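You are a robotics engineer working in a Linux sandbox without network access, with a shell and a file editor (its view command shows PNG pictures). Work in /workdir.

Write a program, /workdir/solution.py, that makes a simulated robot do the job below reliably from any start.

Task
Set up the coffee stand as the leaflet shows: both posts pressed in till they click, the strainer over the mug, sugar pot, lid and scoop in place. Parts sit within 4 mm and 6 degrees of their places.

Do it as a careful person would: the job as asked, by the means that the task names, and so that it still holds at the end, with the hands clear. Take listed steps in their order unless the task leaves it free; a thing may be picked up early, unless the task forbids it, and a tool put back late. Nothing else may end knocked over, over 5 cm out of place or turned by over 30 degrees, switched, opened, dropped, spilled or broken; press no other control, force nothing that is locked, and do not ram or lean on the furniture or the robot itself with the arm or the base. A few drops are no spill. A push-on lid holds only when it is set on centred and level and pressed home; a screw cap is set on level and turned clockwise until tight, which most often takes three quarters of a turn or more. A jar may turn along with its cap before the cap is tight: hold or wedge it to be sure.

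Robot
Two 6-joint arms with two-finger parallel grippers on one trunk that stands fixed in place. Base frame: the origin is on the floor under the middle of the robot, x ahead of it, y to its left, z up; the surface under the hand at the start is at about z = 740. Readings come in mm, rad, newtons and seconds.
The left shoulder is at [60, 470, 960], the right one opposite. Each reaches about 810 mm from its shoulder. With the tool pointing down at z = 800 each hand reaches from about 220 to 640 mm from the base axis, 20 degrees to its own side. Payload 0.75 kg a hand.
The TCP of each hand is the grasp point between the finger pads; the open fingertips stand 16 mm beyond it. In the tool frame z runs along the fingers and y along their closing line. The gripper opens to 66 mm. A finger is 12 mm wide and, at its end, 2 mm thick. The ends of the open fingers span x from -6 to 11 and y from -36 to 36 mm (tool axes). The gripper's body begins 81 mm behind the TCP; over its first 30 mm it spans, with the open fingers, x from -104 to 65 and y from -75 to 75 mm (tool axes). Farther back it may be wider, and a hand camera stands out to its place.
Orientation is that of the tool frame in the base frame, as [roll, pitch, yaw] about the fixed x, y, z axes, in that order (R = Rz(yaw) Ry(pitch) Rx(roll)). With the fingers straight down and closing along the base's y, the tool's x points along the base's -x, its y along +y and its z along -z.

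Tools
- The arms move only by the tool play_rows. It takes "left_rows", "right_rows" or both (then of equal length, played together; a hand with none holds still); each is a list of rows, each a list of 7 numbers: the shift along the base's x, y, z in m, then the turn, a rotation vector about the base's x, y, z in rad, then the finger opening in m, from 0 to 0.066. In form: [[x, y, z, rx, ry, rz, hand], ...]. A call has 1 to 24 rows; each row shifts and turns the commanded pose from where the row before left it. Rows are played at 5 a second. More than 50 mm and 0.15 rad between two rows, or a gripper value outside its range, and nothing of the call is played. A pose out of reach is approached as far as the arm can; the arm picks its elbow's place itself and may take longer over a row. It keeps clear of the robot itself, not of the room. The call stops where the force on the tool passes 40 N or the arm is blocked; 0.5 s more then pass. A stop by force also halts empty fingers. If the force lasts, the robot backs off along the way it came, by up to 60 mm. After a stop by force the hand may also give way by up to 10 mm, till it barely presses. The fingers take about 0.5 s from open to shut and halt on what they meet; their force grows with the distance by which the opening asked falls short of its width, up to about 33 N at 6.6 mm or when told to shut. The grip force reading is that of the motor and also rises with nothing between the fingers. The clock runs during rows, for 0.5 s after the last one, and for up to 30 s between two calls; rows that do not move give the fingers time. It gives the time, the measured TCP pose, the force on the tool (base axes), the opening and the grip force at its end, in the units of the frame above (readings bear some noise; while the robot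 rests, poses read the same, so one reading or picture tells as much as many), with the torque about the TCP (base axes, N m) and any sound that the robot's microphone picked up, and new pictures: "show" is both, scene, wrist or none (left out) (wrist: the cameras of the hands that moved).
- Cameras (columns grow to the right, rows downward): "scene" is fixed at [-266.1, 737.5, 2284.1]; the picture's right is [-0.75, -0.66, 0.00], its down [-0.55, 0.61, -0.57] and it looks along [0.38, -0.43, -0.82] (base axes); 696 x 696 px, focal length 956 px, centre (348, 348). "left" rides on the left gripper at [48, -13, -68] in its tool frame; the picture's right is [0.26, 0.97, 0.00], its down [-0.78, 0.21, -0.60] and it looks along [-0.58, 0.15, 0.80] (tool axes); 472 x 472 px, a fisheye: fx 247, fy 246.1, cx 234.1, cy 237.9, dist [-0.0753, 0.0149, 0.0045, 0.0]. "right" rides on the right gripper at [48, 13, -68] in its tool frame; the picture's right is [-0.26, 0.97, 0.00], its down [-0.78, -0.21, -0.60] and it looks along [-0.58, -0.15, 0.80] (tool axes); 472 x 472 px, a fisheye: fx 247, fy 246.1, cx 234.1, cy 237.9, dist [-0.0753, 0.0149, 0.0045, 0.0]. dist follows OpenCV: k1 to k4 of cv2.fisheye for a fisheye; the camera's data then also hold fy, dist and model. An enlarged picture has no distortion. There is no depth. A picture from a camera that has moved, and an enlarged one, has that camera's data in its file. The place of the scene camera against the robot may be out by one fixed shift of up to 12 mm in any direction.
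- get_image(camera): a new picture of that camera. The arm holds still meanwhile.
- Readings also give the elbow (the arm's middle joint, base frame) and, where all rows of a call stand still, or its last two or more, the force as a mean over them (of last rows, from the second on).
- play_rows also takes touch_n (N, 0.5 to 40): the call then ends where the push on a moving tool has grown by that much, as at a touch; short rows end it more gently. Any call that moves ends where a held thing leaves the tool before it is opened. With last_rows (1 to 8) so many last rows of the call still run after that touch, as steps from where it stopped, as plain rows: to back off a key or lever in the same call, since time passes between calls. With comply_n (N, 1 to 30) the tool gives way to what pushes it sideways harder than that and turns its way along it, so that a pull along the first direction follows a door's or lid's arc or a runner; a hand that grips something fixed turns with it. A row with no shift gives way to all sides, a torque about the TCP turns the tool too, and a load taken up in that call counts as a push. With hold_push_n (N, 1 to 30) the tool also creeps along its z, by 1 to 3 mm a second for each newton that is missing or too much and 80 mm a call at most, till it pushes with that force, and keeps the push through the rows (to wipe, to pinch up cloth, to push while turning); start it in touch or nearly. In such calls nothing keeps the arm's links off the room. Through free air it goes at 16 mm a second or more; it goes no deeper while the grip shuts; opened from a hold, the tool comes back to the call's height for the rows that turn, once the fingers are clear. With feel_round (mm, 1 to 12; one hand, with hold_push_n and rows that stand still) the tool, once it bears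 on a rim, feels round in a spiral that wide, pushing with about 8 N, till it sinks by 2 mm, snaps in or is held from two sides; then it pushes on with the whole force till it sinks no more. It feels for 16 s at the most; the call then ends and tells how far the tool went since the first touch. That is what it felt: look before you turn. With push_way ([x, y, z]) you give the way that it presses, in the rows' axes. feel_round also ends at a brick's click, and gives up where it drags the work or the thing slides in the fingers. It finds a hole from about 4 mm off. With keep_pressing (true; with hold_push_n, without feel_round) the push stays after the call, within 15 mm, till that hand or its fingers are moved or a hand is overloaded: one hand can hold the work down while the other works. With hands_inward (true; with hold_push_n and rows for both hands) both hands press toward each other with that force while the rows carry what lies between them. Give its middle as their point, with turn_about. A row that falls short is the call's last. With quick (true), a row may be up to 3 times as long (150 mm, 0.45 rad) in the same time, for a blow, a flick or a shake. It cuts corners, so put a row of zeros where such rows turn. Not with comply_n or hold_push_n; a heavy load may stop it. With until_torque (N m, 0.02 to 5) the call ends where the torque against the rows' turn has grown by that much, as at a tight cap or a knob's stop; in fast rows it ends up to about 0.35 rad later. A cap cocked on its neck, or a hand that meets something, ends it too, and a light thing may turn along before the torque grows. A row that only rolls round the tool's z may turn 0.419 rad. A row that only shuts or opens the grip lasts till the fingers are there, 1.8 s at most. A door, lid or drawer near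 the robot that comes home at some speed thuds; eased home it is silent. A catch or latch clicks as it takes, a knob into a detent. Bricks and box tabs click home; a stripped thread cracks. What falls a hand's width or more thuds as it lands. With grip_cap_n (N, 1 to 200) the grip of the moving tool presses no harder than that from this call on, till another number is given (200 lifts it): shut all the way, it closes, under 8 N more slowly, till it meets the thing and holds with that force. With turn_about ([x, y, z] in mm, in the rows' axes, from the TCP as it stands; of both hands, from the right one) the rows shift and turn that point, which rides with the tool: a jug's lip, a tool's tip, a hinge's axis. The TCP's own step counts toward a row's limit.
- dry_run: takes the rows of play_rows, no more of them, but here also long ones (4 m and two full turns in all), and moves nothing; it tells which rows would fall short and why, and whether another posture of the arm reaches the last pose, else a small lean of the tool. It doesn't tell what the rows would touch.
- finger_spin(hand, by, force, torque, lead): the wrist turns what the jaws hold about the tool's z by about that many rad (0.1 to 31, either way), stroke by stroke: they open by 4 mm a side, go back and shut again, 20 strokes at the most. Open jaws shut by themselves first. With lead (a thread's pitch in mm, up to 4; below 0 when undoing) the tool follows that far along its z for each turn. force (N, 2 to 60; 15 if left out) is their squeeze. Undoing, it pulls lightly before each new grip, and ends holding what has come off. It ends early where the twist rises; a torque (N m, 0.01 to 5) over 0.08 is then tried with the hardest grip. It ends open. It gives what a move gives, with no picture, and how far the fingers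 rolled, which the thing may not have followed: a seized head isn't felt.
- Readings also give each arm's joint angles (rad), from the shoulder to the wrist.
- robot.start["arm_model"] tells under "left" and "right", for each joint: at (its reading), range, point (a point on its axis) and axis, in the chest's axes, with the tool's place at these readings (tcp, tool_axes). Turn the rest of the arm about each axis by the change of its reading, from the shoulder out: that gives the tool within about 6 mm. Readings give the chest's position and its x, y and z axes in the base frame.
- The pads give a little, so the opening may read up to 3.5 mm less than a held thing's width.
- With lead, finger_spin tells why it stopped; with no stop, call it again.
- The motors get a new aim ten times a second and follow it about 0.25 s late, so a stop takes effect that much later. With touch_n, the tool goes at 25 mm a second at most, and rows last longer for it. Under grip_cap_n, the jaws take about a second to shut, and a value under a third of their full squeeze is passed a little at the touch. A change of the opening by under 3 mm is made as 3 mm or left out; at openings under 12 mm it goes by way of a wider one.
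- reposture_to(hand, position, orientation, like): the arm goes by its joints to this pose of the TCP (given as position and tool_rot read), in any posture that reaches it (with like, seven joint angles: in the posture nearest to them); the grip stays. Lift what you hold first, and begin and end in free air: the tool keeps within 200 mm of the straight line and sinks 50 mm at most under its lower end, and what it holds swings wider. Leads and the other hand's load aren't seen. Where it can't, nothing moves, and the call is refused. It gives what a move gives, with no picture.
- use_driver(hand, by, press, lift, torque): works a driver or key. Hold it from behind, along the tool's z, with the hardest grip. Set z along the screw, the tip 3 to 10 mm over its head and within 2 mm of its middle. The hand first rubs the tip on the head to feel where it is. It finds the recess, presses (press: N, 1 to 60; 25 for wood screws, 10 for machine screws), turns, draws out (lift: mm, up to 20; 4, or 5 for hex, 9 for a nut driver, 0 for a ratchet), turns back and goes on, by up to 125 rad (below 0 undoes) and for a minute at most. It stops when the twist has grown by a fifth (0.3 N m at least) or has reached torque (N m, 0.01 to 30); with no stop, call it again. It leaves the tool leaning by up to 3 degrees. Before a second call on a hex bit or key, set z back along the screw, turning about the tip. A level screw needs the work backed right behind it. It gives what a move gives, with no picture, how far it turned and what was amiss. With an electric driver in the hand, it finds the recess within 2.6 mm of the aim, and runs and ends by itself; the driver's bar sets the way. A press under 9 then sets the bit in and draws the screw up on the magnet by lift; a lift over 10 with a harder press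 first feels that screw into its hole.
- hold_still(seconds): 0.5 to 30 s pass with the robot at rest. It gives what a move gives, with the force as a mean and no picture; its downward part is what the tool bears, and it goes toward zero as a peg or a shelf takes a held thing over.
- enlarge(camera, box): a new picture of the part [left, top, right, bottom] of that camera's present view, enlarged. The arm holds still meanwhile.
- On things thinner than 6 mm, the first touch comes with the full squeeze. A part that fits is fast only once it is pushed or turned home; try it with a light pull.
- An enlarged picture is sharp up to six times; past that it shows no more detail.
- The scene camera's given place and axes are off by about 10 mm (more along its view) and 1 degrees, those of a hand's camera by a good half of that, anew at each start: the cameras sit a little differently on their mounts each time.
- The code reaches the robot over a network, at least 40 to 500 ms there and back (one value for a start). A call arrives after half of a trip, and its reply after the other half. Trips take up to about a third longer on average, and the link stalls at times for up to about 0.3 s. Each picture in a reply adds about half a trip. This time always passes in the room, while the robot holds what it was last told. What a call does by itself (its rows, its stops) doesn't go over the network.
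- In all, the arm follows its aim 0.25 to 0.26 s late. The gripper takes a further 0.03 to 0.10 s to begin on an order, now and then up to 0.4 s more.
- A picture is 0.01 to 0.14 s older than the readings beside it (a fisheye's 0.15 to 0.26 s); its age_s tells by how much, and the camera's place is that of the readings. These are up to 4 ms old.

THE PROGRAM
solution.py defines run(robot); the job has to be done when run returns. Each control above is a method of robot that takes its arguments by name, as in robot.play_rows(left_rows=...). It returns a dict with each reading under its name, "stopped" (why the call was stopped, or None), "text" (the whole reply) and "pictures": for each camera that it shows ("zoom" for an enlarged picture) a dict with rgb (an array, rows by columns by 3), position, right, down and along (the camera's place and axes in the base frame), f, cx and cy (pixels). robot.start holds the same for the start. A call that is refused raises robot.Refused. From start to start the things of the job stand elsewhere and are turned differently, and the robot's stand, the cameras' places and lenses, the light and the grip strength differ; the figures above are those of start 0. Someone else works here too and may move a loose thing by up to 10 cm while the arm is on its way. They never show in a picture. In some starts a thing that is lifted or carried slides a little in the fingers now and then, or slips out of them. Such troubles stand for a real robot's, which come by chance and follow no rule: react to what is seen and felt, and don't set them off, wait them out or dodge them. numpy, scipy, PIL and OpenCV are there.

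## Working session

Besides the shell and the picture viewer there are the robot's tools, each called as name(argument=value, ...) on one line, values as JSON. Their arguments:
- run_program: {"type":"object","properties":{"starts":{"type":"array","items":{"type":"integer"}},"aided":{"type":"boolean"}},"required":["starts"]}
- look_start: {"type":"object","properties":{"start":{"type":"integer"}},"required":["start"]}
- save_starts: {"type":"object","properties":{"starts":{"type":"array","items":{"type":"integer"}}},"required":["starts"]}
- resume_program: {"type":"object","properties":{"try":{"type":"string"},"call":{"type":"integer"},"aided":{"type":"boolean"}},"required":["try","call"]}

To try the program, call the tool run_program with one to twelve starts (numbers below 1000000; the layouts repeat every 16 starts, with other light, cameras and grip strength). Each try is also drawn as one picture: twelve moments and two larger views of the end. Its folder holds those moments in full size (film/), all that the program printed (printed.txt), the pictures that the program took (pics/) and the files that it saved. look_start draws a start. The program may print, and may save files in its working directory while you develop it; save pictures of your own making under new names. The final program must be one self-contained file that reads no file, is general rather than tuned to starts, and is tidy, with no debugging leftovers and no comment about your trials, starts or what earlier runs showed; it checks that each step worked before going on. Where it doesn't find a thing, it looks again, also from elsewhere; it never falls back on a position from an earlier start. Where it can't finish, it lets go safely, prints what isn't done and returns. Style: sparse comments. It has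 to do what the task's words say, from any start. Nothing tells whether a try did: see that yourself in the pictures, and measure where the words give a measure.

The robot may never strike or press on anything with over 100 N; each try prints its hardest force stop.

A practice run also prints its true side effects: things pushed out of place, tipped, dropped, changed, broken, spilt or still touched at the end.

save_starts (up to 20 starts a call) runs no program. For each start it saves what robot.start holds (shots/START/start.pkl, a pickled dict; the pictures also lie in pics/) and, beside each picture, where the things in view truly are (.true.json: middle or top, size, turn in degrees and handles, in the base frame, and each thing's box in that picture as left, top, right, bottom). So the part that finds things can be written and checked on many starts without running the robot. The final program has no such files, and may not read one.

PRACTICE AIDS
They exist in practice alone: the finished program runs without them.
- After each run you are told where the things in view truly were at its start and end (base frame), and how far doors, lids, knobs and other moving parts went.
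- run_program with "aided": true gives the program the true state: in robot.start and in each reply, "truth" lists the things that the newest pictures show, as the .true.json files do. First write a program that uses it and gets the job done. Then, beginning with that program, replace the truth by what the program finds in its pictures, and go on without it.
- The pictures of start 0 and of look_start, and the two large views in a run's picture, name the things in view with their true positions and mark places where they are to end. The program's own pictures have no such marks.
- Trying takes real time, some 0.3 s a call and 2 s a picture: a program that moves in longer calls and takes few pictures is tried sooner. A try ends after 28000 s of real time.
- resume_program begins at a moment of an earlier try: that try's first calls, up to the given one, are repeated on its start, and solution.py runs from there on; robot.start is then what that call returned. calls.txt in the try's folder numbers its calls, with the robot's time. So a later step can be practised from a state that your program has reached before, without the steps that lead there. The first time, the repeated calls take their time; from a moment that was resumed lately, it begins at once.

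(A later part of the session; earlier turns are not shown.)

```bash
cd /workdir && ls && wc -l src/*.py dev/*.py && cat dev/mk.sh && cat src/a_geom.py src/b_shape.py
```

```text
dev
dev_old
pics
runs
shots
solution.py
src
src_old
src_v2
start0
    98 src/a_geom.py
   179 src/b_shape.py
    93 src/c_parts.py
   217 src/d_view.py
   242 src/e_arm.py
   406 src/f_world.py
   331 src/g_plan.py
   373 src/h_job.py
    40 dev/base.py
    26 dev/bundle.py
    62 dev/dbg.py
    23 dev/e1.py
    36 dev/e2.py
    29 dev/e3.py
    40 dev/e4.py
    21 dev/e5.py
     5 dev/e6.py
    20 dev/e7.py
    30 dev/fing.py
    17 dev/fitshape.py
    42 dev/fric.py
    81 dev/kin0.py
   111 dev/lib.py
    14 dev/log.py
    12 dev/mont.py
     6 dev/rect.py
    50 dev/shapefit.py
    35 dev/shapes0.py
  2001 dev/sol_012.py
     9 dev/sub.py
     7 dev/t_hand.py
    14 dev/t_hand2.py
    11 dev/t_hand3.py
     9 dev/t_mug.py
    27 dev/t_plan.py
    11 dev/t_survey.py
    25 dev/t_why.py
  4753 total
cd /workdir; cat src/*.py dev/dbg.py $* > solution.py; python3 -c "import ast;ast.parse(open('solution.py').read())"
"""Sets up the coffee stand: plans each move on a model of the table, guides it by the hand cameras."""
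import functools
import itertools
import math

import cv2
import numpy as np
from scipy import fft
from scipy.spatial import ConvexHull, cKDTree
from scipy.spatial.transform import Rotation

PI = math.pi
DEG = PI / 180
X, Y, Z = np.eye(3)
DOWN = np.diag([-1.0, 1.0, -1.0])


# ---------------------------------------------------------------- poses

def rotv(v):
    return cv2.Rodrigues(np.asarray(v, float))[0]


def logr(R):
    return Rotation.from_matrix(R).as_rotvec()


def rot_z(a):
    c, s = math.cos(a), math.sin(a)
    return np.array([[c, -s, 0], [s, c, 0], [0, 0, 1.0]])


def rot_y(a):
    c, s = math.cos(a), math.sin(a)
    return np.array([[c, 0, s], [0, 1.0, 0], [-s, 0, c]])


def pose(R=None, p=(0, 0, 0)):
    T = np.eye(4)
    if R is not None:
        T[:3, :3] = R
    T[:3, 3] = p
    return T


def flat_pose(x, y, z, yaw=0.0):
    return pose(rot_z(yaw), (x, y, z))


def inv(T):
    return pose(T[:3, :3].T, -T[:3, :3].T @ T[:3, 3])


def apply(T, P):
    return np.asarray(P, float) @ T[:3, :3].T + T[:3, 3]


def shifted(T, d):
    return pose(T[:3, :3], T[:3, 3] + d)


def nudged(T, x):
    """T moved by x[:3] and turned by x[3:] about its own origin, both in world axes."""
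    return pose(rotv(x[3:]) @ T[:3, :3], T[:3, 3] + x[:3])


def between(A, B):
    return np.r_[B[:3, 3] - A[:3, 3], logr(B[:3, :3] @ A[:3, :3].T)]


def norm(v):
    return float(np.linalg.norm(v))


def unit(v):
    v = np.asarray(v, float)
    return v / (np.linalg.norm(v, axis=-1, keepdims=True) + 1e-12)


def wrap(a):
    return (a + PI) % (2 * PI) - PI


def yaw_of(T):
    return math.atan2(T[1, 0] - T[0, 1], T[0, 0] + T[1, 1])


def tilt_of(T):
    return math.acos(min(1.0, max(-1.0, T[2, 2])))


def turn_between(a, b):
    c = np.cross(a, b)
    if norm(c) < 1e-9 and np.dot(a, b) < 0:
        return rotv(PI * unit(np.cross(a, [0.6, 0.8, 0.01])))
    return rotv(unit(c) * math.atan2(norm(c), np.dot(a, b)))


# ---------------------------------------------------------------- shapes

TABLE, WOOD, PINE, RED, WHITE, BLACK, NAVY, HOLE, STEEL, SHADE = range(10)


class Lathe:
    """A body of revolution about z; the profile runs with the material on its left."""

    def __init__(self, profile, paint, at=None, solid=True, plain=()):
        self.prof = np.array(profile, float)
        self.at = np.eye(4) if at is None else at
        self.solid, self.plain = solid, plain
        self.paint = np.broadcast_to(paint, len(profile) - 1)
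        self.a, self.d = self.prof[:-1], np.diff(self.prof, axis=0)
        self.len2 = (self.d ** 2).sum(1)
        n = unit(self.d[:, ::-1] * [1, -1])
        n[np.abs(n[:, 0]) < 1e-4, 0] = 1e-4
        self.n, self.c = n, (n * self.a).sum(1)
        lo, hi = self.prof[:, 1].min(), self.prof[:, 1].max()
        self.mid = np.array([0, 0, (lo + hi) / 2])
        self.radius = math.hypot(self.prof[:, 0].max(), (hi - lo) / 2)

    def hit(self, o, D):
        nr, nz = self.n.T
        e = self.c - nz * o[2]
        A = np.outer(D[:, 0] ** 2 + D[:, 1] ** 2, nr ** 2) - np.outer(D[:, 2] ** 2, nz ** 2) + 1e-15
        B = np.outer(D[:, :2] @ o[:2], nr ** 2) + np.outer(D[:, 2], e * nz)
        disc = B * B - A * (nr ** 2 * (o[:2] @ o[:2]) - e * e)
        root = np.sqrt(np.maximum(disc, 0))
        t = np.stack([(-B - root) / A, (-B + root) / A])
        z = o[2] + t * D[:, 2:]
        r = np.hypot(o[0] + t * D[:, :1], o[1] + t * D[:, 1:2])
        u = ((r - self.a[:, 0]) * self.d[:, 0] + (z - self.a[:, 1]) * self.d[:, 1]) / self.len2
        ok = (disc >= 0) & (t > 1) & (u >= 0) & (u <= 1) & (np.abs(nr * r + nz * z - self.c) < 0.05)
        t = np.where(ok, t, np.inf).min(0)
        k = t.argmin(1)
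        t = t[np.arange(len(D)), k]
        out = unit(o[:2] + np.minimum(t, 1e4)[:, None] * D[:, :2])
        return t, self.paint[k], np.c_[out * nr[k, None], nz[k]]

    def edges(self, eye, step):
        P, W = [], []
        for i, (r, z) in enumerate(self.prof):
            inner = 0 < i < len(self.n)
            if r < 0.5 or i in self.plain or (inner and self.n[i - 1] @ self.n[i] > 0.97
                                              and self.paint[i - 1] == self.paint[i]):
                continue
            a = np.linspace(0, 2 * PI, max(12, int(2 * PI * r / step)), endpoint=False)
            P.append(np.c_[r * np.cos(a), r * np.sin(a), z + 0 * a])
            W.append(np.c_[-np.sin(a), np.cos(a), 0 * a])
        far, way = math.hypot(eye[0], eye[1]) + 1e-9, math.atan2(eye[1], eye[0])
        for a, d, n, c in zip(self.a, self.d, self.n, self.c):
            cos = (c - n[1] * eye[2]) / (n[0] * far)
            if n[0] > 0.05 and abs(cos) < 1:
                count = max(1, int(norm(d) / step + 0.5))
                line = a + np.outer((np.arange(count) + 0.5) / count, d)
                for phi in (way - math.acos(cos), way + math.acos(cos)):
                    spread = np.array([[math.cos(phi), math.sin(phi), 0], [0, 0, 1]])
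                    P.append(line @ spread)
                    W.append(np.tile(unit(d) @ spread, (count, 1)))
        return P, W

    def surface(self, step):
        rings = [a + d * u for a, d in zip(self.a, self.d) for u in np.arange(0, 1, 1 / math.ceil(norm(d) / step))]
        turns = [np.linspace(0, 2 * PI, int(2 * PI * r / step) + 3, endpoint=False) for r, _ in rings]
        return np.vstack([np.c_[r * np.cos(a), r * np.sin(a), z + 0 * a] for (r, z), a in zip(rings, turns)])

    def distance(self, P):
        q = np.c_[np.hypot(P[:, 0], P[:, 1]), P[:, 2]][:, None] - self.a
        u = np.clip((q * self.d).sum(2) / self.len2, 0, 1)
        gap = np.sqrt(((q - u[..., None] * self.d) ** 2).sum(2).min(1))
        v = q[..., 1] / np.where(self.d[:, 1] == 0, 1e-12, self.d[:, 1])
        inside = ((v >= 0) & (v < 1) & (v * self.d[:, 0] > q[..., 0])).sum(1) % 2
        return np.where(inside, -gap, gap)


class Block:
    """A convex body, with round holes (x, y, r, floor z) sunk along its z."""

    def __init__(self, corners, paint, at=None, holes=(), solid=True):
        self.corners = np.array(corners, float)
        self.at = np.eye(4) if at is None else at
        self.paint, self.holes, self.solid = paint, holes, solid
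        hull = ConvexHull(self.corners)
        eq = hull.equations
        self.planes = eq[np.unique(eq.round(5), axis=0, return_index=True)[1]]
        self.lines = sorted({tuple(sorted(np.delete(s, k))) for i, s in enumerate(hull.simplices) for k in range(3)
                             if eq[i, :3] @ eq[hull.neighbors[i, k], :3] < 0.9999})
        self.mid = (self.corners.min(0) + self.corners.max(0)) / 2
        self.radius = np.linalg.norm(self.corners - self.mid, axis=1).max()

    def hit(self, o, D):
        slope = D @ self.planes[:, :3].T + 1e-12
        t = -(self.planes[:, :3] @ o + self.planes[:, 3]) / slope
        enter = np.where(slope < 0, t, -np.inf)
        k, near = enter.argmax(1), enter.max(1)
        ok = (near < np.where(slope > 0, t, np.inf).min(1)) & (near > 1)
        for x, y, r, _ in self.holes:
            ok &= np.hypot(o[0] + near * D[:, 0] - x, o[1] + near * D[:, 1] - y) > r
        return np.where(ok, near, np.inf), np.full(len(D), self.paint), self.planes[k, :3]

    def edges(self, eye, step):
        P, W = [], []
        for i, j in self.lines:
            a, d = self.corners[i], self.corners[j] - self.corners[i]
            count = max(1, int(norm(d) / step + 0.5))
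            P.append(a + np.outer((np.arange(count) + 0.5) / count, d))
            W.append(np.tile(unit(d), (count, 1)))
        return P, W

    def surface(self, step):
        grid = np.arange(-self.radius, self.radius, step * 1.2)
        grid = np.stack(np.meshgrid(grid, grid, 0), -1).reshape(-1, 3)
        P = [self.corners] + self.edges(None, step)[0]
        for n, c in zip(self.planes[:, :3], self.planes[:, 3]):
            face = self.mid - n * (n @ self.mid + c) + grid @ turn_between(Z, n).T
            P.append(face[self.distance(face) < 1e-3])
        return np.vstack(P)

    def distance(self, P):
        d = (P @ self.planes[:, :3].T + self.planes[:, 3]).max(1)
        for x, y, r, floor in self.holes:
            d = np.maximum(d, np.minimum(r - np.hypot(P[:, 0] - x, P[:, 1] - y), P[:, 2] - floor))
        return d


def box(x0, x1, y0, y1, z0, z1, paint, holes=()):
    parts = [Block(list(itertools.product((x0, x1), (y0, y1), (z0, z1))), paint, holes=holes)]
    for x, y, r, floor in holes:
        wall = [(r, z1), (r, max(floor, z0))] + [(0, floor)] * (floor > z0)
        deep = z1 - max(floor, z0) > r
        parts.append(Lathe(wall, HOLE if deep else paint, pose(p=(x, y, 0)), solid=False,
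                           plain=(1,) * (deep and floor > z0)))
    return parts


def rod(a, b, r, paint, plain=(1, 2)):
    d = np.subtract(b, a)
    return Lathe([(0, 0), (r, 0), (r, norm(d)), (0, norm(d))], paint, pose(turn_between(Z, unit(d)), a), plain=plain)


def cast(bodies, eye, D):
    """First hits of rays on (parts, pose) bodies: distance, paint, normal and the body's number."""
    t = np.full(len(D), np.inf)
    paint, normal, owner = np.zeros(len(D), int), np.zeros((len(D), 3)), np.full(len(D), -1)
    for number, (parts, T) in enumerate(bodies):
        for part in parts:
            F = T @ part.at
            mid = apply(F, part.mid) - eye
            near = np.flatnonzero(mid @ mid - np.maximum(D @ mid, 0) ** 2 < part.radius ** 2 + 1)
            if len(near):
                s, p, n = part.hit((eye - F[:3, 3]) @ F[:3, :3], D[near] @ F[:3, :3])
                first = s < t[near]
                k = near[first]
                t[k], paint[k], normal[k], owner[k] = s[first], p[first], n[first] @ F[:3, :3].T, number
    return t, paint, normal, owner


def edge_points(parts, eye, step):
    P, W = [], []
    for part in parts:
        p, w = part.edges(apply(inv(part.at), eye), step)
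        if p:
            P.append(apply(part.at, np.vstack(p)))
            W.append(np.vstack(w) @ part.at[:3, :3].T)
    return np.vstack(P), np.vstack(W)


def distance(parts, T, P, within=1e9):
    d = np.full(len(P), float(within))
    for part in parts:
        if part.solid:
            L = apply(inv(T @ part.at), P)
            near = ((L - part.mid) ** 2).sum(1) < (part.radius + within) ** 2
            if near.any():
                d[near] = np.minimum(d[near], part.distance(L[near]))
    return d
```

```bash
cd /workdir && cat src/c_parts.py
```

```text
# ---------------------------------------------------------------- the parts

TABLE_Z = 740.0
BASE_TOP, RECESS, PEG, SCOOP_HOLE = 24.0, 6.0, 14.0, 16.0
MUG_SPOT, POT_SPOT, SCOOP_SPOT, POST_SPOTS = (-35, 0), (80, -18), (85, 36), ((-93, 0), (23, 0))
POT_TOP, LID_PLUG, SHOULDER, YOKE_TOP, BEAKER_TOP, BLOCK_TOP = 46.0, 5.9, 144.0, 12.0, 80.0, 22.0
BLOCK_SPOTS, SOCK = (-60, 0, 60), 60.0


class Kind:
    """A shape with its main paint, its symmetry about z (0: round) and the ways in which it rests on the table."""

    def __init__(self, shape, paint, fold, rests=(np.eye(3),), step=5.0, handle=False):
        self.shape, self.paint, self.fold, self.handle = shape, paint, fold, shape[1:] if handle else []
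        self.cloud = np.vstack([apply(part.at, part.surface(step)) for part in shape])
        self.mid = (self.cloud.min(0) + self.cloud.max(0)) / 2
        self.radius = np.linalg.norm(self.cloud - self.mid, axis=1).max()
        self.hull = self.cloud[ConvexHull(self.cloud).vertices]
        self.rests = [pose(R, (0, 0, TABLE_Z - (self.hull @ R[2]).min())) for R in rests]


def mug_shape():
    wall = [(0, 0), (26, 0), (27.4, 1.3), (27.4, 53.8), (28.1, 55), (27.3, 56), (25.7, 56), (24.9, 55), (25.9, 53.8),
            (25.9, 3), (0, 3)]
    handle = [(0, -27.4, 17.5), (0, -44, 22.6), (0, -44, 43.2), (0, -39.3, 47.9), (0, -27.4, 47.9)]
    return ([Lathe(wall, [WHITE] * 3 + [NAVY, NAVY, WHITE, NAVY, NAVY, SHADE, SHADE])]
            + [rod(a, b, 2.7, NAVY) for a, b in zip(handle, handle[1:])])


def yoke_shape():
    ring = Lathe([(27.7, 0), (39, 0), (39, YOKE_TOP), (27.7, YOKE_TOP), (27.7, 0)], WOOD, plain=(4,))
    return ([ring] + box(33, 76, -16, 16, 0, YOKE_TOP, WOOD, [(58, 0, 5.9, -9)])
            + box(-76, -33, -16, 16, 0, YOKE_TOP, WOOD, [(-58, 0, 5.9, -9)]))


BASE = Kind(box(-118, 118, -56, 56, 0, BASE_TOP, WOOD,
                [(*MUG_SPOT, 28.7, BASE_TOP - RECESS), (*POT_SPOT, 25.3, BASE_TOP - RECESS),
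                 (*SCOOP_SPOT, 6.5, BASE_TOP - SCOOP_HOLE)] + [(*s, 6.35, BASE_TOP - PEG) for s in POST_SPOTS]), WOOD, 1)
MUG = Kind(mug_shape(), SHADE, 1, handle=True)
POT = Kind([Lathe([(0, 0), (24.05, 0), (24.5, POT_TOP), (22.4, POT_TOP), (22.25, 29), (0, 29)], [RED] * 4 + [WHITE])],
           RED, 0)
LID = Kind([Lathe([(0, 0), (17.8, 0), (17.8, LID_PLUG), (25, LID_PLUG), (25, 7.85), (8, 14), (8, 23.9), (6, 26), (0, 26)],
                  [RED] * 5 + [BLACK] * 3)], RED, 0, step=4.0)
SCOOP = Kind([rod((0, 0, 0), (0, 0, 76), 6, PINE, ()),
              Lathe([(0, -6), (7.3, -5.7), (13.45, -1), (15, 6), (12.9, 6), (11, 0), (0, -4)], PINE,
                    pose(rotv(X * PI / 2), (0, 0, 89)), plain=(1,))],
             PINE, 1, [rotv(X * PI / 2), rotv(-X * PI / 2)], step=4.0)
POST = Kind([Lathe([(0, 0), (6, 0), (6, PEG), (11, PEG), (11, 21.8), (7.9, 25.9), (10.2, 32.7), (8.3, 39.7),
                    (8.8, SHOULDER), (4.9, SHOULDER), (4.9, 155), (3.3, 158), (0, 158)], WOOD)],
            WOOD, 0, [rotv(X * 91 * DEG)], step=4.0)
YOKE = Kind(yoke_shape(), WOOD, 2, step=4.0)
STRAINER = Kind([Lathe([(0, -60), (5, -59), (19, -25), (24, 0), (34, 0), (34, 1.6), (33.5, 2.6), (23.7, 2.6), (18, -25),
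                        (0, -58)], PINE, plain=(1, 2, 8)), rod((0, -45, 6), (0, -81, 6), 5.7, WOOD, ())],
                PINE, 1, step=4.0, handle=True)
BEAKER = Kind([Lathe([(0, 0), (32, 0), (32, BEAKER_TOP), (30, BEAKER_TOP), (30, 2), (0, 2)], STEEL)], STEEL, 0, step=7.0)
BLOCK = Kind(box(-90, 90, -30, 30, 0, BLOCK_TOP, PINE, [(x, 0, 6.8, 8) for x in BLOCK_SPOTS]), PINE, 2, step=7.0)
REST = Kind(box(-51, -39.4, -30, 30, 0, 12, PINE) + box(39.4, 51, -30, 30, 0, 12, PINE)
            + box(-39.4, 39.4, -8, 8, 0, 5.2, PINE), PINE, 2, step=4.0)
LEAFLET = Kind([Block([(x, y, z) for x, z in ((-130, 0), (0, 266), (130, 0)) for y in (-210, 210)], WHITE)], WHITE, 2,
               step=18.0)
PLATFORM = Kind(box(120, 200, -640, 640, 760, 840, BLACK), BLACK, 2, step=18.0)

TIP, FINGER = 16.0, 90.0
HAND_BOXES = np.array([[[-26, -77, -98], [26, 77, -72]], [[-116, -24, -138], [22, 24, -93]],
                       [[20, -25, -96], [67, 25, -68]], [[-38, -38, -222], [38, 38, -130]]], float)


def finger_corners(opening, side, near, far):
    return [(x, side * (opening / 2 + y), TIP - d) for d in (near, far)
            for x in (7.9 + 0.214 * d, -2.2 - 0.342 * d) for y in (0.09 * d - 0.14, 0.82 + 0.406 * d)]


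@functools.lru_cache(64)
def fingers(opening, near=0, far=FINGER):
    return [Block(finger_corners(opening, side, near, far), BLACK) for side in (1, -1)]


def finger_gap(P, opening):
    """About how far points, given in the tool frame, lie outside the fingers."""
    x, y, d = P[:, 0], np.abs(P[:, 1]) - opening / 2, TIP - P[:, 2]
    across = np.maximum(np.maximum(x - 7.9 - 0.214 * d - 0.3 * np.maximum(d - 35, 0), -2.2 - 0.342 * d - x) * 0.95, np.abs(x) - 31)
    through = np.maximum(np.maximum(np.minimum(0.09 * d, 4) - y, (y - 0.82 - 0.406 * d) * 0.93), y - 29)
    return outside(np.stack([across, through, np.maximum(-d, d - FINGER)], -1))


def body_gap(P):
    return outside(np.maximum(HAND_BOXES[:, 0] - P[:, None], P[:, None] - HAND_BOXES[:, 1])).min(1)


def outside(excess):
    return np.linalg.norm(np.maximum(excess, 0), axis=-1) + np.minimum(excess.max(-1), 0)
```

```bash
cd /workdir && cat src/e_arm.py
```

```text
# ---------------------------------------------------------------- the arms

UPPER, CRANK, FORE, HAND = math.hypot(60, 300), math.atan2(60, 300), 300.0, 199.7
LOW = np.array([-2.9, -1.7, 0.42, -2.6, 0.25, -2.9])
HIGH = np.array([2.9, 1.17, 2.95, 2.6, 2.13, 2.9])
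PARK = np.array([-0.1, -0.3, 1.6, 0, 1.84, 0])
SPRINGS = np.array([130, 265, 220, 100, 130, 100]) * 1000.0
OPEN = 66.0
CAMERAS = {"left": pose(rotv([-0.5442, -0.4184, 1.2639]), (47.7, -12.7, -67.7)),
           "right": pose(rotv([-0.4485, -0.5823, 1.7589]), (47.6, 12.6, -68.0))}
FISHEYE = np.array([[247, 0, 234.1], [0, 246.1, 237.9], [0, 0, 1]]), np.array([-0.0753, 0.0149, 0.0045, 0])


class Setback(Exception):
    """A step did not go as planned."""


class Replan(Setback):
    """Things are not where the plan took them to be."""


class Lost(Setback):
    """A thing has gone from its place or from the hand."""

    def __init__(self, thing):
        super().__init__("the %s is not where it was" % thing.name)
        self.thing = thing


def camera_of(picture):
    U, _, V = np.linalg.svd(np.array([picture["right"], picture["down"], picture["along"]]).T)
    return pose(U @ V, picture["position"])


class Arm:
    """One arm. Joint vectors are as the motors read them; tool_at and solve give and take true poses."""

    def __init__(self, robot, side):
        self.robot, self.side = robot, side
        self.sign = -1 if side == "left" else 1
        self.shoulder = np.array([60, -470.0 * self.sign, 960])
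        self.offsets, self.camera, self.white = np.zeros(6), CAMERAS[side], np.ones(3)
        self.lens, self.held, self.grip, self.width = None, None, OPEN, 0.0
        self.trim = np.zeros((2, 6))
        self.clicks = 0
        self.note(robot.start)
        self.aim = self.q + self.lag(self.q)[0]

    def frames(self, q):
        """The axes of the six joints, a point on each, and the tool's pose."""
        waist = rot_z(self.sign * q[0])
        elbow = self.shoulder + waist @ rot_y(q[1] + CRANK)[:, 2] * UPPER
        fore = waist @ rot_y(q[1] + q[2])
        wrist = elbow + FORE * fore[:, 2]
        rolled = fore @ rot_z(self.sign * q[3])
        R = rolled @ rot_y(q[4]) @ rot_z(self.sign * q[5])
        axes = np.array([self.sign * Z, waist[:, 1], waist[:, 1], self.sign * fore[:, 2], rolled[:, 1], self.sign * R[:, 2]])
        return axes, np.array([self.shoulder, self.shoulder, elbow, wrist, wrist, wrist]), pose(R, wrist + HAND * R[:, 2])

    def forward(self, q):
        return self.frames(q)[2]

    def inverse(self, T):
        """Joint angles for one pose or many; NaN where the wrist cannot get there."""
        W = T[..., :3, 3] - HAND * T[..., :3, 2] - self.shoulder
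        turn, out = np.arctan2(W[..., 1], W[..., 0]), np.hypot(W[..., 0], W[..., 1])
        far = np.hypot(out, W[..., 2])
        cos = (UPPER ** 2 + far ** 2 - FORE ** 2) / (2 * UPPER * far)
        upper = np.arctan2(out, W[..., 2]) - np.arccos(np.where(np.abs(cos) < 1, cos, np.nan))
        fore = np.arctan2(out - UPPER * np.sin(upper), W[..., 2] - UPPER * np.cos(upper))
        c, s, cf, sf = np.cos(turn), np.sin(turn), np.cos(fore), np.sin(fore)
        M = np.stack([c * cf, s * cf, -sf, -s, c, 0 * c, c * sf, s * sf, cf], -1).reshape(T[..., :3, :3].shape) @ T[..., :3, :3]
        return np.stack([self.sign * turn, upper - CRANK, fore - upper + CRANK,
                         self.sign * np.arctan2(M[..., 1, 2], M[..., 0, 2]), np.arccos(np.clip(M[..., 2, 2], -1, 1)),
                         self.sign * np.arctan2(M[..., 2, 1], -M[..., 2, 0])], -1)

    def tool_at(self, q):
        return self.forward(q + self.offsets)

    def solve(self, T):
        return self.inverse(T) - self.offsets

    def jacobian(self, q, point):
        axes, origins, _ = self.frames(q + self.offsets)
        return np.vstack([np.cross(axes, point - origins).T, axes.T])

    @property
    def tool(self):
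        return self.tool_at(self.q)

    def note(self, reply):
        side = self.side
        self.read = pose(Rotation.from_euler("xyz", reply[side + "_tool_rot"]).as_matrix(), reply[side + "_position"])
        self.q = self.inverse(self.read)
        if np.isnan(self.q).any():
            self.q = np.delete(reply[side + "_joint angles"], 2)
        self.opening = max(0.0, float(reply[side + "_opening"]))
        self.force = np.array(reply.get(side + "_mean force", reply[side + "_contact_force"]), float)  # dbg
        self.clicks += any(sound in str(reply.get("heard")) for sound in ("snap", "click"))
        return reply

    def lag(self, q):
        """How far the aim leads a joint at rest under gravity, and the width of its friction to either side."""
        out = self.forward(np.r_[0, q[1:]])[0, 2]
        load = 0.5 * math.sin(q[1] + CRANK) + 0.35 * math.sin(q[1] + q[2]) + 0.15 * out
        return np.array([0, -35 * load, -5, 0, -6 * out, 0]) / 1000, np.array([2.7, 8 + 15 * load, 6, 2, 3, 1.5]) / 1000

    def lead(self, q, way):
        sag, friction = self.lag(q)
        up, down = self.trim
        return sag + way * friction + np.where(way > 0, up, np.where(way < 0, down, (up + down) / 2))

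    def send(self, aims, rest=0, **options):
        """Plays the aims, one to a row, and then some still rows."""
        rows, last = [], self.aim
        for aim in aims:
            count, steps = 0, [np.full(6, np.inf)]
            while max(max(norm(s[:3]) / 49, norm(s[3:]) / 0.148) for s in steps) > 1:
                count += 1
                poses = [self.forward(last + (aim - last) * k / count) for k in range(count + 1)]
                steps = [between(A, B) for A, B in zip(poses, poses[1:])]
            rows += [[*(s[:3] / 1000), *s[3:], self.grip / 1000] for s in steps]
            last = aim
        rows += [[0, 0, 0, 0, 0, 0, self.grip / 1000]] * rest
        self.aim = last
        for first in range(0, len(rows), 24):
            reply = self.note(self.robot.play_rows(**{self.side + "_rows": rows[first:first + 24]}, **options))
            stopped = reply["stopped"] or "out of reach" * ("out of reach" in reply["text"])
            if stopped:
                self.aim = self.q.copy()
            if self.held and ("left the tool" in stopped or self.opening < 0.4 * self.width):
                raise Lost(self.held)
            if stopped:
                return stopped
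        return None

    def follow(self, path, speed=40.0, rest=0, **options):
        """Goes along the joint path, easing in and out, with sag and friction made up for."""
        path = np.array([self.q] + list(path))
        poses = [self.forward(q) for q in path]
        steps = [between(A, B) for A, B in zip(poses, poses[1:])]
        length = np.r_[0, np.cumsum([max(norm(s[:3]), 320 * norm(s[3:]), 1e-6) for s in steps])]
        count = math.ceil(length[-1] / speed)
        pace = np.minimum(1, 0.4 * np.minimum(np.arange(1, count + 3), np.arange(count + 2, 0, -1))) if count > 1 else [1]
        marks = np.cumsum(pace) / np.sum(pace) * length[-1]
        points = np.array([np.interp(marks, length, joint) for joint in path.T]).T
        aims, last, way = [], self.q, np.zeros(6)
        for q in points:
            way = np.where(np.abs(q - last) > 0.0006, np.sign(q - last), way)
            aims.append(q + self.lead(q, way))
            last = q
        stopped = self.send(aims, rest, **options)
        return stopped, way

    def learn(self, goal, way, rate):
        """Trims the lead by what a move in free air fell short."""
        short = np.clip(goal - self.q, -0.02, 0.02) * rate
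        self.trim += np.array([np.where(way > 0, 1, 0.6), np.where(way < 0, 1, 0.6)]) * short * np.abs(way)

    def go(self, path, speed=40.0, rest=2, **options):
        stopped, way = self.follow(path, speed, rest, **options)
        if stopped:
            raise Setback("the %s arm stopped: %s" % (self.side, stopped))
        self.learn(path[-1], way, 0.5)

    def line(self, T, start=None, step=15.0):
        """Joints along the straight way to T."""
        start = self.tool if start is None else start
        d = between(start, T)
        count = math.ceil(max(norm(d[:3]) / step, norm(d[3:]) / 0.08, 1))
        return self.solve(np.array([nudged(start, d * k / count) for k in range(1, count + 1)]))

    def glide(self, T, speed=12.0, rest=3, **options):
        path = self.line(T)
        if not within(path).all():
            raise Setback("the %s arm cannot reach that far" % self.side)
        self.go(path, speed, rest, **options)

    def inch(self, point, move, learn=0.6):
        """Shifts a point, given in the tool frame, by a short way. The wrist's joints stick, so they are left alone."""
        dq = np.r_[np.linalg.solve(self.jacobian(self.q, apply(self.tool, point))[:3, :3], move), 0, 0, 0]
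        way, goal = np.sign(dq) * (np.abs(dq) > 0.0005), self.q + dq
        aims = np.linspace(self.q, goal, math.ceil(norm(move) / 3) + 1) + self.lead(goal, way)
        if not self.send(np.where(way != 0, aims, self.aim), 3):
            self.learn(goal, way, learn)

    def settle(self, T, point=(0, 0, 0), near=0.7, tilt=0.015):
        """Brings the tool to T, and then the point, given in the tool frame, closer still."""
        for _ in range(3):
            miss = between(self.tool, T)
            if norm(miss[:3]) > 7 or norm(miss[3:]) > tilt:
                self.glide(T)
        for _ in range(3):
            miss = apply(T, point) - apply(self.tool, point)
            if norm(miss * [1, 1, 0.5]) > near:
                self.inch(point, miss)

    def close_in(self, T, point=(0, 0, 0)):
        """The last few millimetres to T, which may end in a touch."""
        self.inch(point, apply(T, point) - apply(self.tool, point), learn=0)

    def relax(self):
        """Takes the strain out of the joints, so that the hand stays where it is when it lets go."""
        self.send([self.q + self.lead(self.q, np.zeros(6))], 1)

    def press(self, T, point, force, rows=4, rest=2):
        """Aims past T by as much as the joints give when the point pushes with that force."""
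        q = self.solve(T)
        give = self.jacobian(q, apply(T, point))[:3].T @ force / SPRINGS
        return self.send(np.linspace(self.aim, q + give + self.lead(q, np.sign(give)), rows + 1)[1:], rest)

    def resync(self, q):
        """Goes to q by its joints, which also makes the aim known exactly."""
        T = self.forward(q)
        self.note(self.robot.reposture_to(hand=self.side, position=list(T[:3, 3]), like=list(np.insert(q, 2, 0)),
                                          orientation=list(Rotation.from_matrix(T[:3, :3]).as_euler("xyz"))))
        self.aim = q.copy()

    def set_grip(self, opening, rest=2, **options):
        self.grip = float(np.clip(opening, 0, OPEN))
        return self.send([], rest, **options)

    def shoot(self, points=None):
        """An enlarged picture that takes in the points, or a wide one."""
        low, high = (95, 45), (375, 285)
        if points is not None:
            C = apply(inv(self.tool @ self.camera), points)
            C[:, 2] = np.maximum(C[:, 2], 0.35 * np.linalg.norm(C, axis=1))
            uv = cv2.fisheye.distortPoints((C[:, :2] / C[:, 2:])[None], *FISHEYE)[0]
            low = np.clip(uv.min(0), [85, 30], [330, 300])
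            high = np.clip(uv.max(0), low + 60, [390, 360])
        picture = self.robot.enlarge(camera=self.side, box=[int(v) for v in (*low, *high)])["pictures"]["zoom"]
        if self.lens is None:
            self.lens = inv(self.read) @ camera_of(picture)
        self.q = self.inverse(camera_of(picture) @ inv(self.lens))
        return View(picture, self)


def within(q, margin=0.0):
    return ((q > LOW + margin) & (q < HIGH - margin)).all(-1)
```

```bash
cd /workdir && cat src/d_view.py
```

```text
# ---------------------------------------------------------------- pictures

PAINT_TONES = np.array([[0, -0.21, 0.08], [-0.5, 0.42, -0.35], [-0.1, 0.17, -0.42], [-0.7, 1.1, -0.05], [0, 0, -0.04],
                        [-1.6, -0.04, 0], [-1.1, -0.25, 0.45], [-1.5, 0.3, -0.25], [-0.2, -0.17, 0.08], [-0.4, 0.08, -0.12]])


def step_up(x, lo, hi):
    return np.clip((x - lo) / (hi - lo), 0, 1)


def tones(rgb):
    """Log brightness, log red/green and log blue/green."""
    log = np.log(rgb + 8)
    return np.stack([np.log((rgb.mean(-1) + 8) / 170), log[..., 0] - log[..., 1], log[..., 2] - log[..., 1]], -1)


def paint_scores(rgb):
    """How well each colour suits each paint, from 0 to 1."""
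    L, a, b = np.moveaxis(tones(rgb), -1, 0)
    warm = a - b
    yellow = step_up(-b - 0.25 * a, -0.02, 0.1)
    S = np.empty(L.shape + (10,), np.float32)
    S[..., TABLE] = step_up(-warm, -0.06, 0.08) * step_up(-b, -0.5, -0.35) * step_up(L, -1.7, -1.2)
    S[..., WOOD] = step_up(a, 0.03, 0.2) * np.maximum(yellow, step_up(-a, -0.4, -0.25)) * step_up(a + 0.55 * b, 0.0, 0.08)
    S[..., PINE] = step_up(-b, 0.05, 0.2) * step_up(a, -0.05, 0.04) * step_up(-a - 0.55 * b, -0.08, 0.02)
    S[..., RED] = step_up(a, 0.1, 0.5) * (1 - yellow * step_up(-a, -1.1, -0.8))
    S[..., WHITE] = step_up(warm, -0.26, -0.12) * step_up(-warm, -0.4, -0.25) * step_up(L, -1.2, -0.8)
    S[..., BLACK] = step_up(-np.abs(warm), -0.45, -0.25) * step_up(-L, 0.55, 1.0)
    S[..., NAVY] = step_up(b, 0.17, 0.3) * step_up(-L, 0.2, 0.5)
    S[..., HOLE] = step_up(-L, 0.5, 1.0)
    S[..., STEEL] = 0.5
    S[..., SHADE] = step_up(warm, -0.2, -0.08) * step_up(-warm, -0.6, -0.4)
    return S


class View:
    """An enlarged picture from a hand camera, whose pose (x right, y down, z ahead) follows the calibration."""

    def __init__(self, picture, arm):
        self.arm, self.q, self.opening = arm, arm.q.copy(), arm.opening
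        self.f, self.centre = picture["f"], np.array([picture["cx"], picture["cy"]])
        self.raw = picture["rgb"]
        self.size = len(self.raw)
        self.develop()
        self.locate()

    def develop(self):
        self.rgb = cv2.GaussianBlur(self.raw.astype(np.float32), (0, 0), 0.7) * np.float32(self.arm.white)
        self.S = paint_scores(self.rgb)

    def locate(self):
        self.tool = self.arm.tool_at(self.q)
        self.T = self.tool @ self.arm.camera

    @property
    def eye(self):
        return self.T[:3, 3]

    def project(self, P):
        C = (P - self.eye) @ self.T[:3, :3]
        return self.centre + self.f * C[..., :2] / np.maximum(C[..., 2:], 1.0)

    def rays(self, uv):
        uv = (np.asarray(uv, float) - self.centre) / self.f
        return unit(np.c_[uv, np.ones(len(uv))]) @ self.T[:3, :3].T

    def on_plane(self, uv, z):
        D = self.rays(uv)
        return self.eye + D * ((z - self.eye[2]) / np.minimum(D[:, 2], -0.05))[:, None]

    def inside(self, uv, margin=2):
        return ((uv > margin) & (uv < self.size - margin)).all(-1)

    def sample(self, uv):
        uv = (uv - 0.5).astype(np.float32)
        return cv2.remap(self.rgb, uv[..., 0], uv[..., 1], cv2.INTER_LINEAR, borderMode=cv2.BORDER_REPLICATE)

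    def score(self, uv, paint):
        ij = np.clip(uv.astype(int), 0, self.size - 1)
        return self.S[ij[..., 1], ij[..., 0], paint]


class Outline:
    """The edges of a body that a view should show, with the paint on either side of each."""

    def __init__(self, view, parts, T, others=(), pixels=6.0, margin=2):
        self.view = view
        local_eye = apply(inv(T), view.eye)
        gap = np.min([norm(local_eye - apply(p.at, p.mid)) for p in parts])
        L, W = edge_points(parts, local_eye, float(np.clip(pixels * gap / view.f, 0.8, 8)))
        P = apply(T, L)
        uv = view.project(P)
        along = view.project(P + 0.1 * W @ T[:3, :3].T) - uv
        keep = view.inside(uv, margin) & ((P - view.eye) @ view.T[:3, 2] > 10)
        self.id = np.flatnonzero(keep)
        L, P, uv, n = L[keep], P[keep], uv[keep], unit(along[keep])[:, ::-1] * [1, -1]
        depth = np.linalg.norm(P - view.eye, axis=1)
        off = n * np.clip(0.3 * view.f / depth, 0.4, 1.2)[:, None]
        hits = cast([(parts, T)] + list(others), view.eye, view.rays(np.vstack([uv - off, uv + off])))
        t, paint, normal, owner = (h.reshape(2, len(P), *h.shape[1:]) for h in hits)
        t = np.minimum(t, 1e4)
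        seen = ((owner == 0) & (np.abs(t - depth) < 4)).any(0) & (t > depth - 4).all(0)
        seen &= ~((owner > 0) & (t < depth - 1)).any(0)
        crease = np.abs((normal[0] * normal[1]).sum(1)) < 0.9
        jump = np.abs(t[0] - t[1]) > 4
        differ = paint[0] != paint[1]
        keep = seen & (differ | crease | jump)
        self.id, self.L, self.uv, self.n, self.paint = self.id[keep], L[keep], uv[keep], n[keep], paint[:, keep]
        self.own = owner[:, keep] == 0
        self.bold = differ[keep]
        self.weight = np.where(differ, 1.0, np.where(jump, 0.45, 0.25))[keep]

    def __len__(self):
        return len(self.L)

    def search(self, reach):
        """The three likeliest edges across each point: their offsets in pixels and their strengths."""
        s = np.arange(-reach - 3, reach + 4.0)
        uv = self.uv[:, None] + self.n[:, None] * s[:, None]
        side = self.n[:, None, ::-1] * [1.3, -1.3]
        F = (self.view.sample(uv) + self.view.sample(uv + side) + self.view.sample(uv - side)) / 3
        G = F[:, 4:-2] - F[:, 2:-4]
        grey = G.mean(2)
        grad = np.sqrt(0.5 * grey ** 2 + 1.5 * ((G - grey[..., None]) ** 2).sum(2))
        change = tones(F[:, 5:-1]) - tones(F[:, 1:-5])
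        expected = PAINT_TONES[self.paint[1]] - PAINT_TONES[self.paint[0]]
        cue = expected * np.where(np.isin(self.paint, (BLACK, HOLE, NAVY)).any(0)[:, None], 1, [0.1, 1, 1])
        agree = (change * unit(cue)[:, None]).sum(2)
        gate = np.where(self.bold[:, None], 0.1 + 0.9 * step_up(agree, -0.04, 0.08), 1)
        S = paint_scores(F)
        k = np.arange(len(self))
        first, second = S[k, :, self.paint[0]], S[k, :, self.paint[1]]
        for own, suits in zip(self.own, (np.maximum(first[:, :-6], first[:, 1:-5]),
                                         np.maximum(second[:, 6:], second[:, 5:-1]))):
            gate = gate * np.where(own[:, None], 0.4 + 0.6 * suits, 0.6 + 0.4 * suits)
        mid, before, after = grad[:, 1:-1], grad[:, :-2], grad[:, 2:]
        peak = (mid >= before) & (mid > after) & self.view.inside(uv[:, 4:-4], 1)
        sharp = mid / (F[:, 4:-4].mean(2) + 30)
        power = peak * gate[:, 1:-1] * sharp ** 2 / (sharp ** 2 + 0.04 ** 2) * (0.6 + 0.4 * step_up(sharp, 0, 0.25))
        where = s[4:-4] + 0.5 * (before - after) / np.minimum(before - 2 * mid + after, -1e-6)
        best = np.argsort(-power, axis=1)[:, :3]
        self.found, self.power = where[k[:, None], best], power[k[:, None], best]

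    def match(self, T, sigma):
        """Distance from each point of the body at T to its likeliest edge, and the trust in that edge."""
        now = ((self.view.project(apply(T, self.L)) - self.uv) * self.n).sum(1)
        miss = self.found - now[:, None]
        trust = self.power / (1 + (miss / sigma) ** 2) ** 2
        k = np.arange(len(self)), trust.argmax(1)
        return miss[k], trust[k] * self.weight

    def slopes(self, T):
        P = apply(T, self.L)
        C = (P - self.view.eye) @ self.view.T[:3, :3]
        g = np.c_[self.n, -(self.n * C[:, :2]).sum(1) / C[:, 2]] * self.view.f / C[:, 2:] @ self.view.T[:3, :3].T
        return np.c_[g, np.cross(P - T[:3, 3], g)]

    def overlap(self, shifts, gap):
        """For each shift in the picture, how well the paints on both sides of the edges agree."""
        k = np.flatnonzero(self.bold)
        k = k[::len(k) // 150 + 1]
        if len(k) < 5:
            return np.zeros(len(shifts))
        total = 0
        for i, sign in ((0, -1), (1, 1)):
            uv = self.uv[k] + shifts[:, None]
            here = self.view.score(uv + sign * gap * self.n[k], self.paint[i, k])
            there = self.view.score(uv - sign * gap * self.n[k], self.paint[i, k])
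            counts = np.where(self.own[i, k], 1.0, 0.4) * self.view.inside(uv)
            total = total + ((here - 0.6 * there) * counts).mean(1)
        return total / 1.4


class Fit:
    """A pose with its covariance; quality is the share of the outline found, cover the outline's length."""

    def __init__(self, T, cov=None, quality=0.0, cover=0.0):
        self.T, self.cov, self.quality, self.cover = T, cov, quality, cover


def slide(view, parts, T, others, reach, margin=2):
    """Moves the body across the picture, by up to reach mm, to where its colours agree best."""
    outline = Outline(view, parts, T, others, margin=margin)
    if len(outline) < 8:
        return T, 0.0
    middle = apply(T, outline.L.mean(0))
    depth = (middle - view.eye) @ view.T[:3, 2]
    span = reach * view.f / depth
    best = np.zeros(2)
    for stride, count in ((max(span / 12, 1.5), 12), (max(span / 36, 1.0), 3)):
        grid = np.arange(-count, count + 1) * stride
        shifts = best + np.stack(np.meshgrid(grid, grid), -1).reshape(-1, 2)
        shifts = shifts[np.linalg.norm(shifts, axis=1) < span * 1.1 + 2]
        scores = outline.overlap(shifts, max(2.0, 0.8 * stride)) - 0.03 * (shifts ** 2).sum(1) / span ** 2
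        best = shifts[scores.argmax()]
    ray = view.rays([view.project(middle) + best])[0]
    return shifted(T, view.eye + ray * norm(middle - view.eye) - middle), scores.max()


def refine(view, parts, T, prior, cov, others, reaches=(12, 7, 4)):
    """The pose whose outline lies best on the view's edges; the prior with its covariance holds it back."""
    stiff = np.linalg.inv(cov)
    for reach in reaches:
        outline = Outline(view, parts, T, others)
        if len(outline) < 6:
            return Fit(T)
        outline.search(reach)
        for sigma in np.geomspace(reach * 0.7, max(1.0, reach * 0.25), 6):
            miss, trust = outline.match(T, sigma)
            J = outline.slopes(T)
            trust = trust * min(1.0, 150 / len(outline)) / (0.6 * sigma) ** 2
            info = stiff + J.T @ (J * trust[:, None])
            T = nudged(T, np.linalg.solve(info, stiff @ between(T, prior) + J.T @ (miss * trust)))
    miss, trust = outline.match(T, 2.0)
    weight = outline.weight ** 2
    found = np.minimum(trust / outline.weight / 0.45, 1) * (np.abs(miss) < 2)
    return Fit(T, np.linalg.inv(info), found @ weight / weight.sum(), weight.sum())
```

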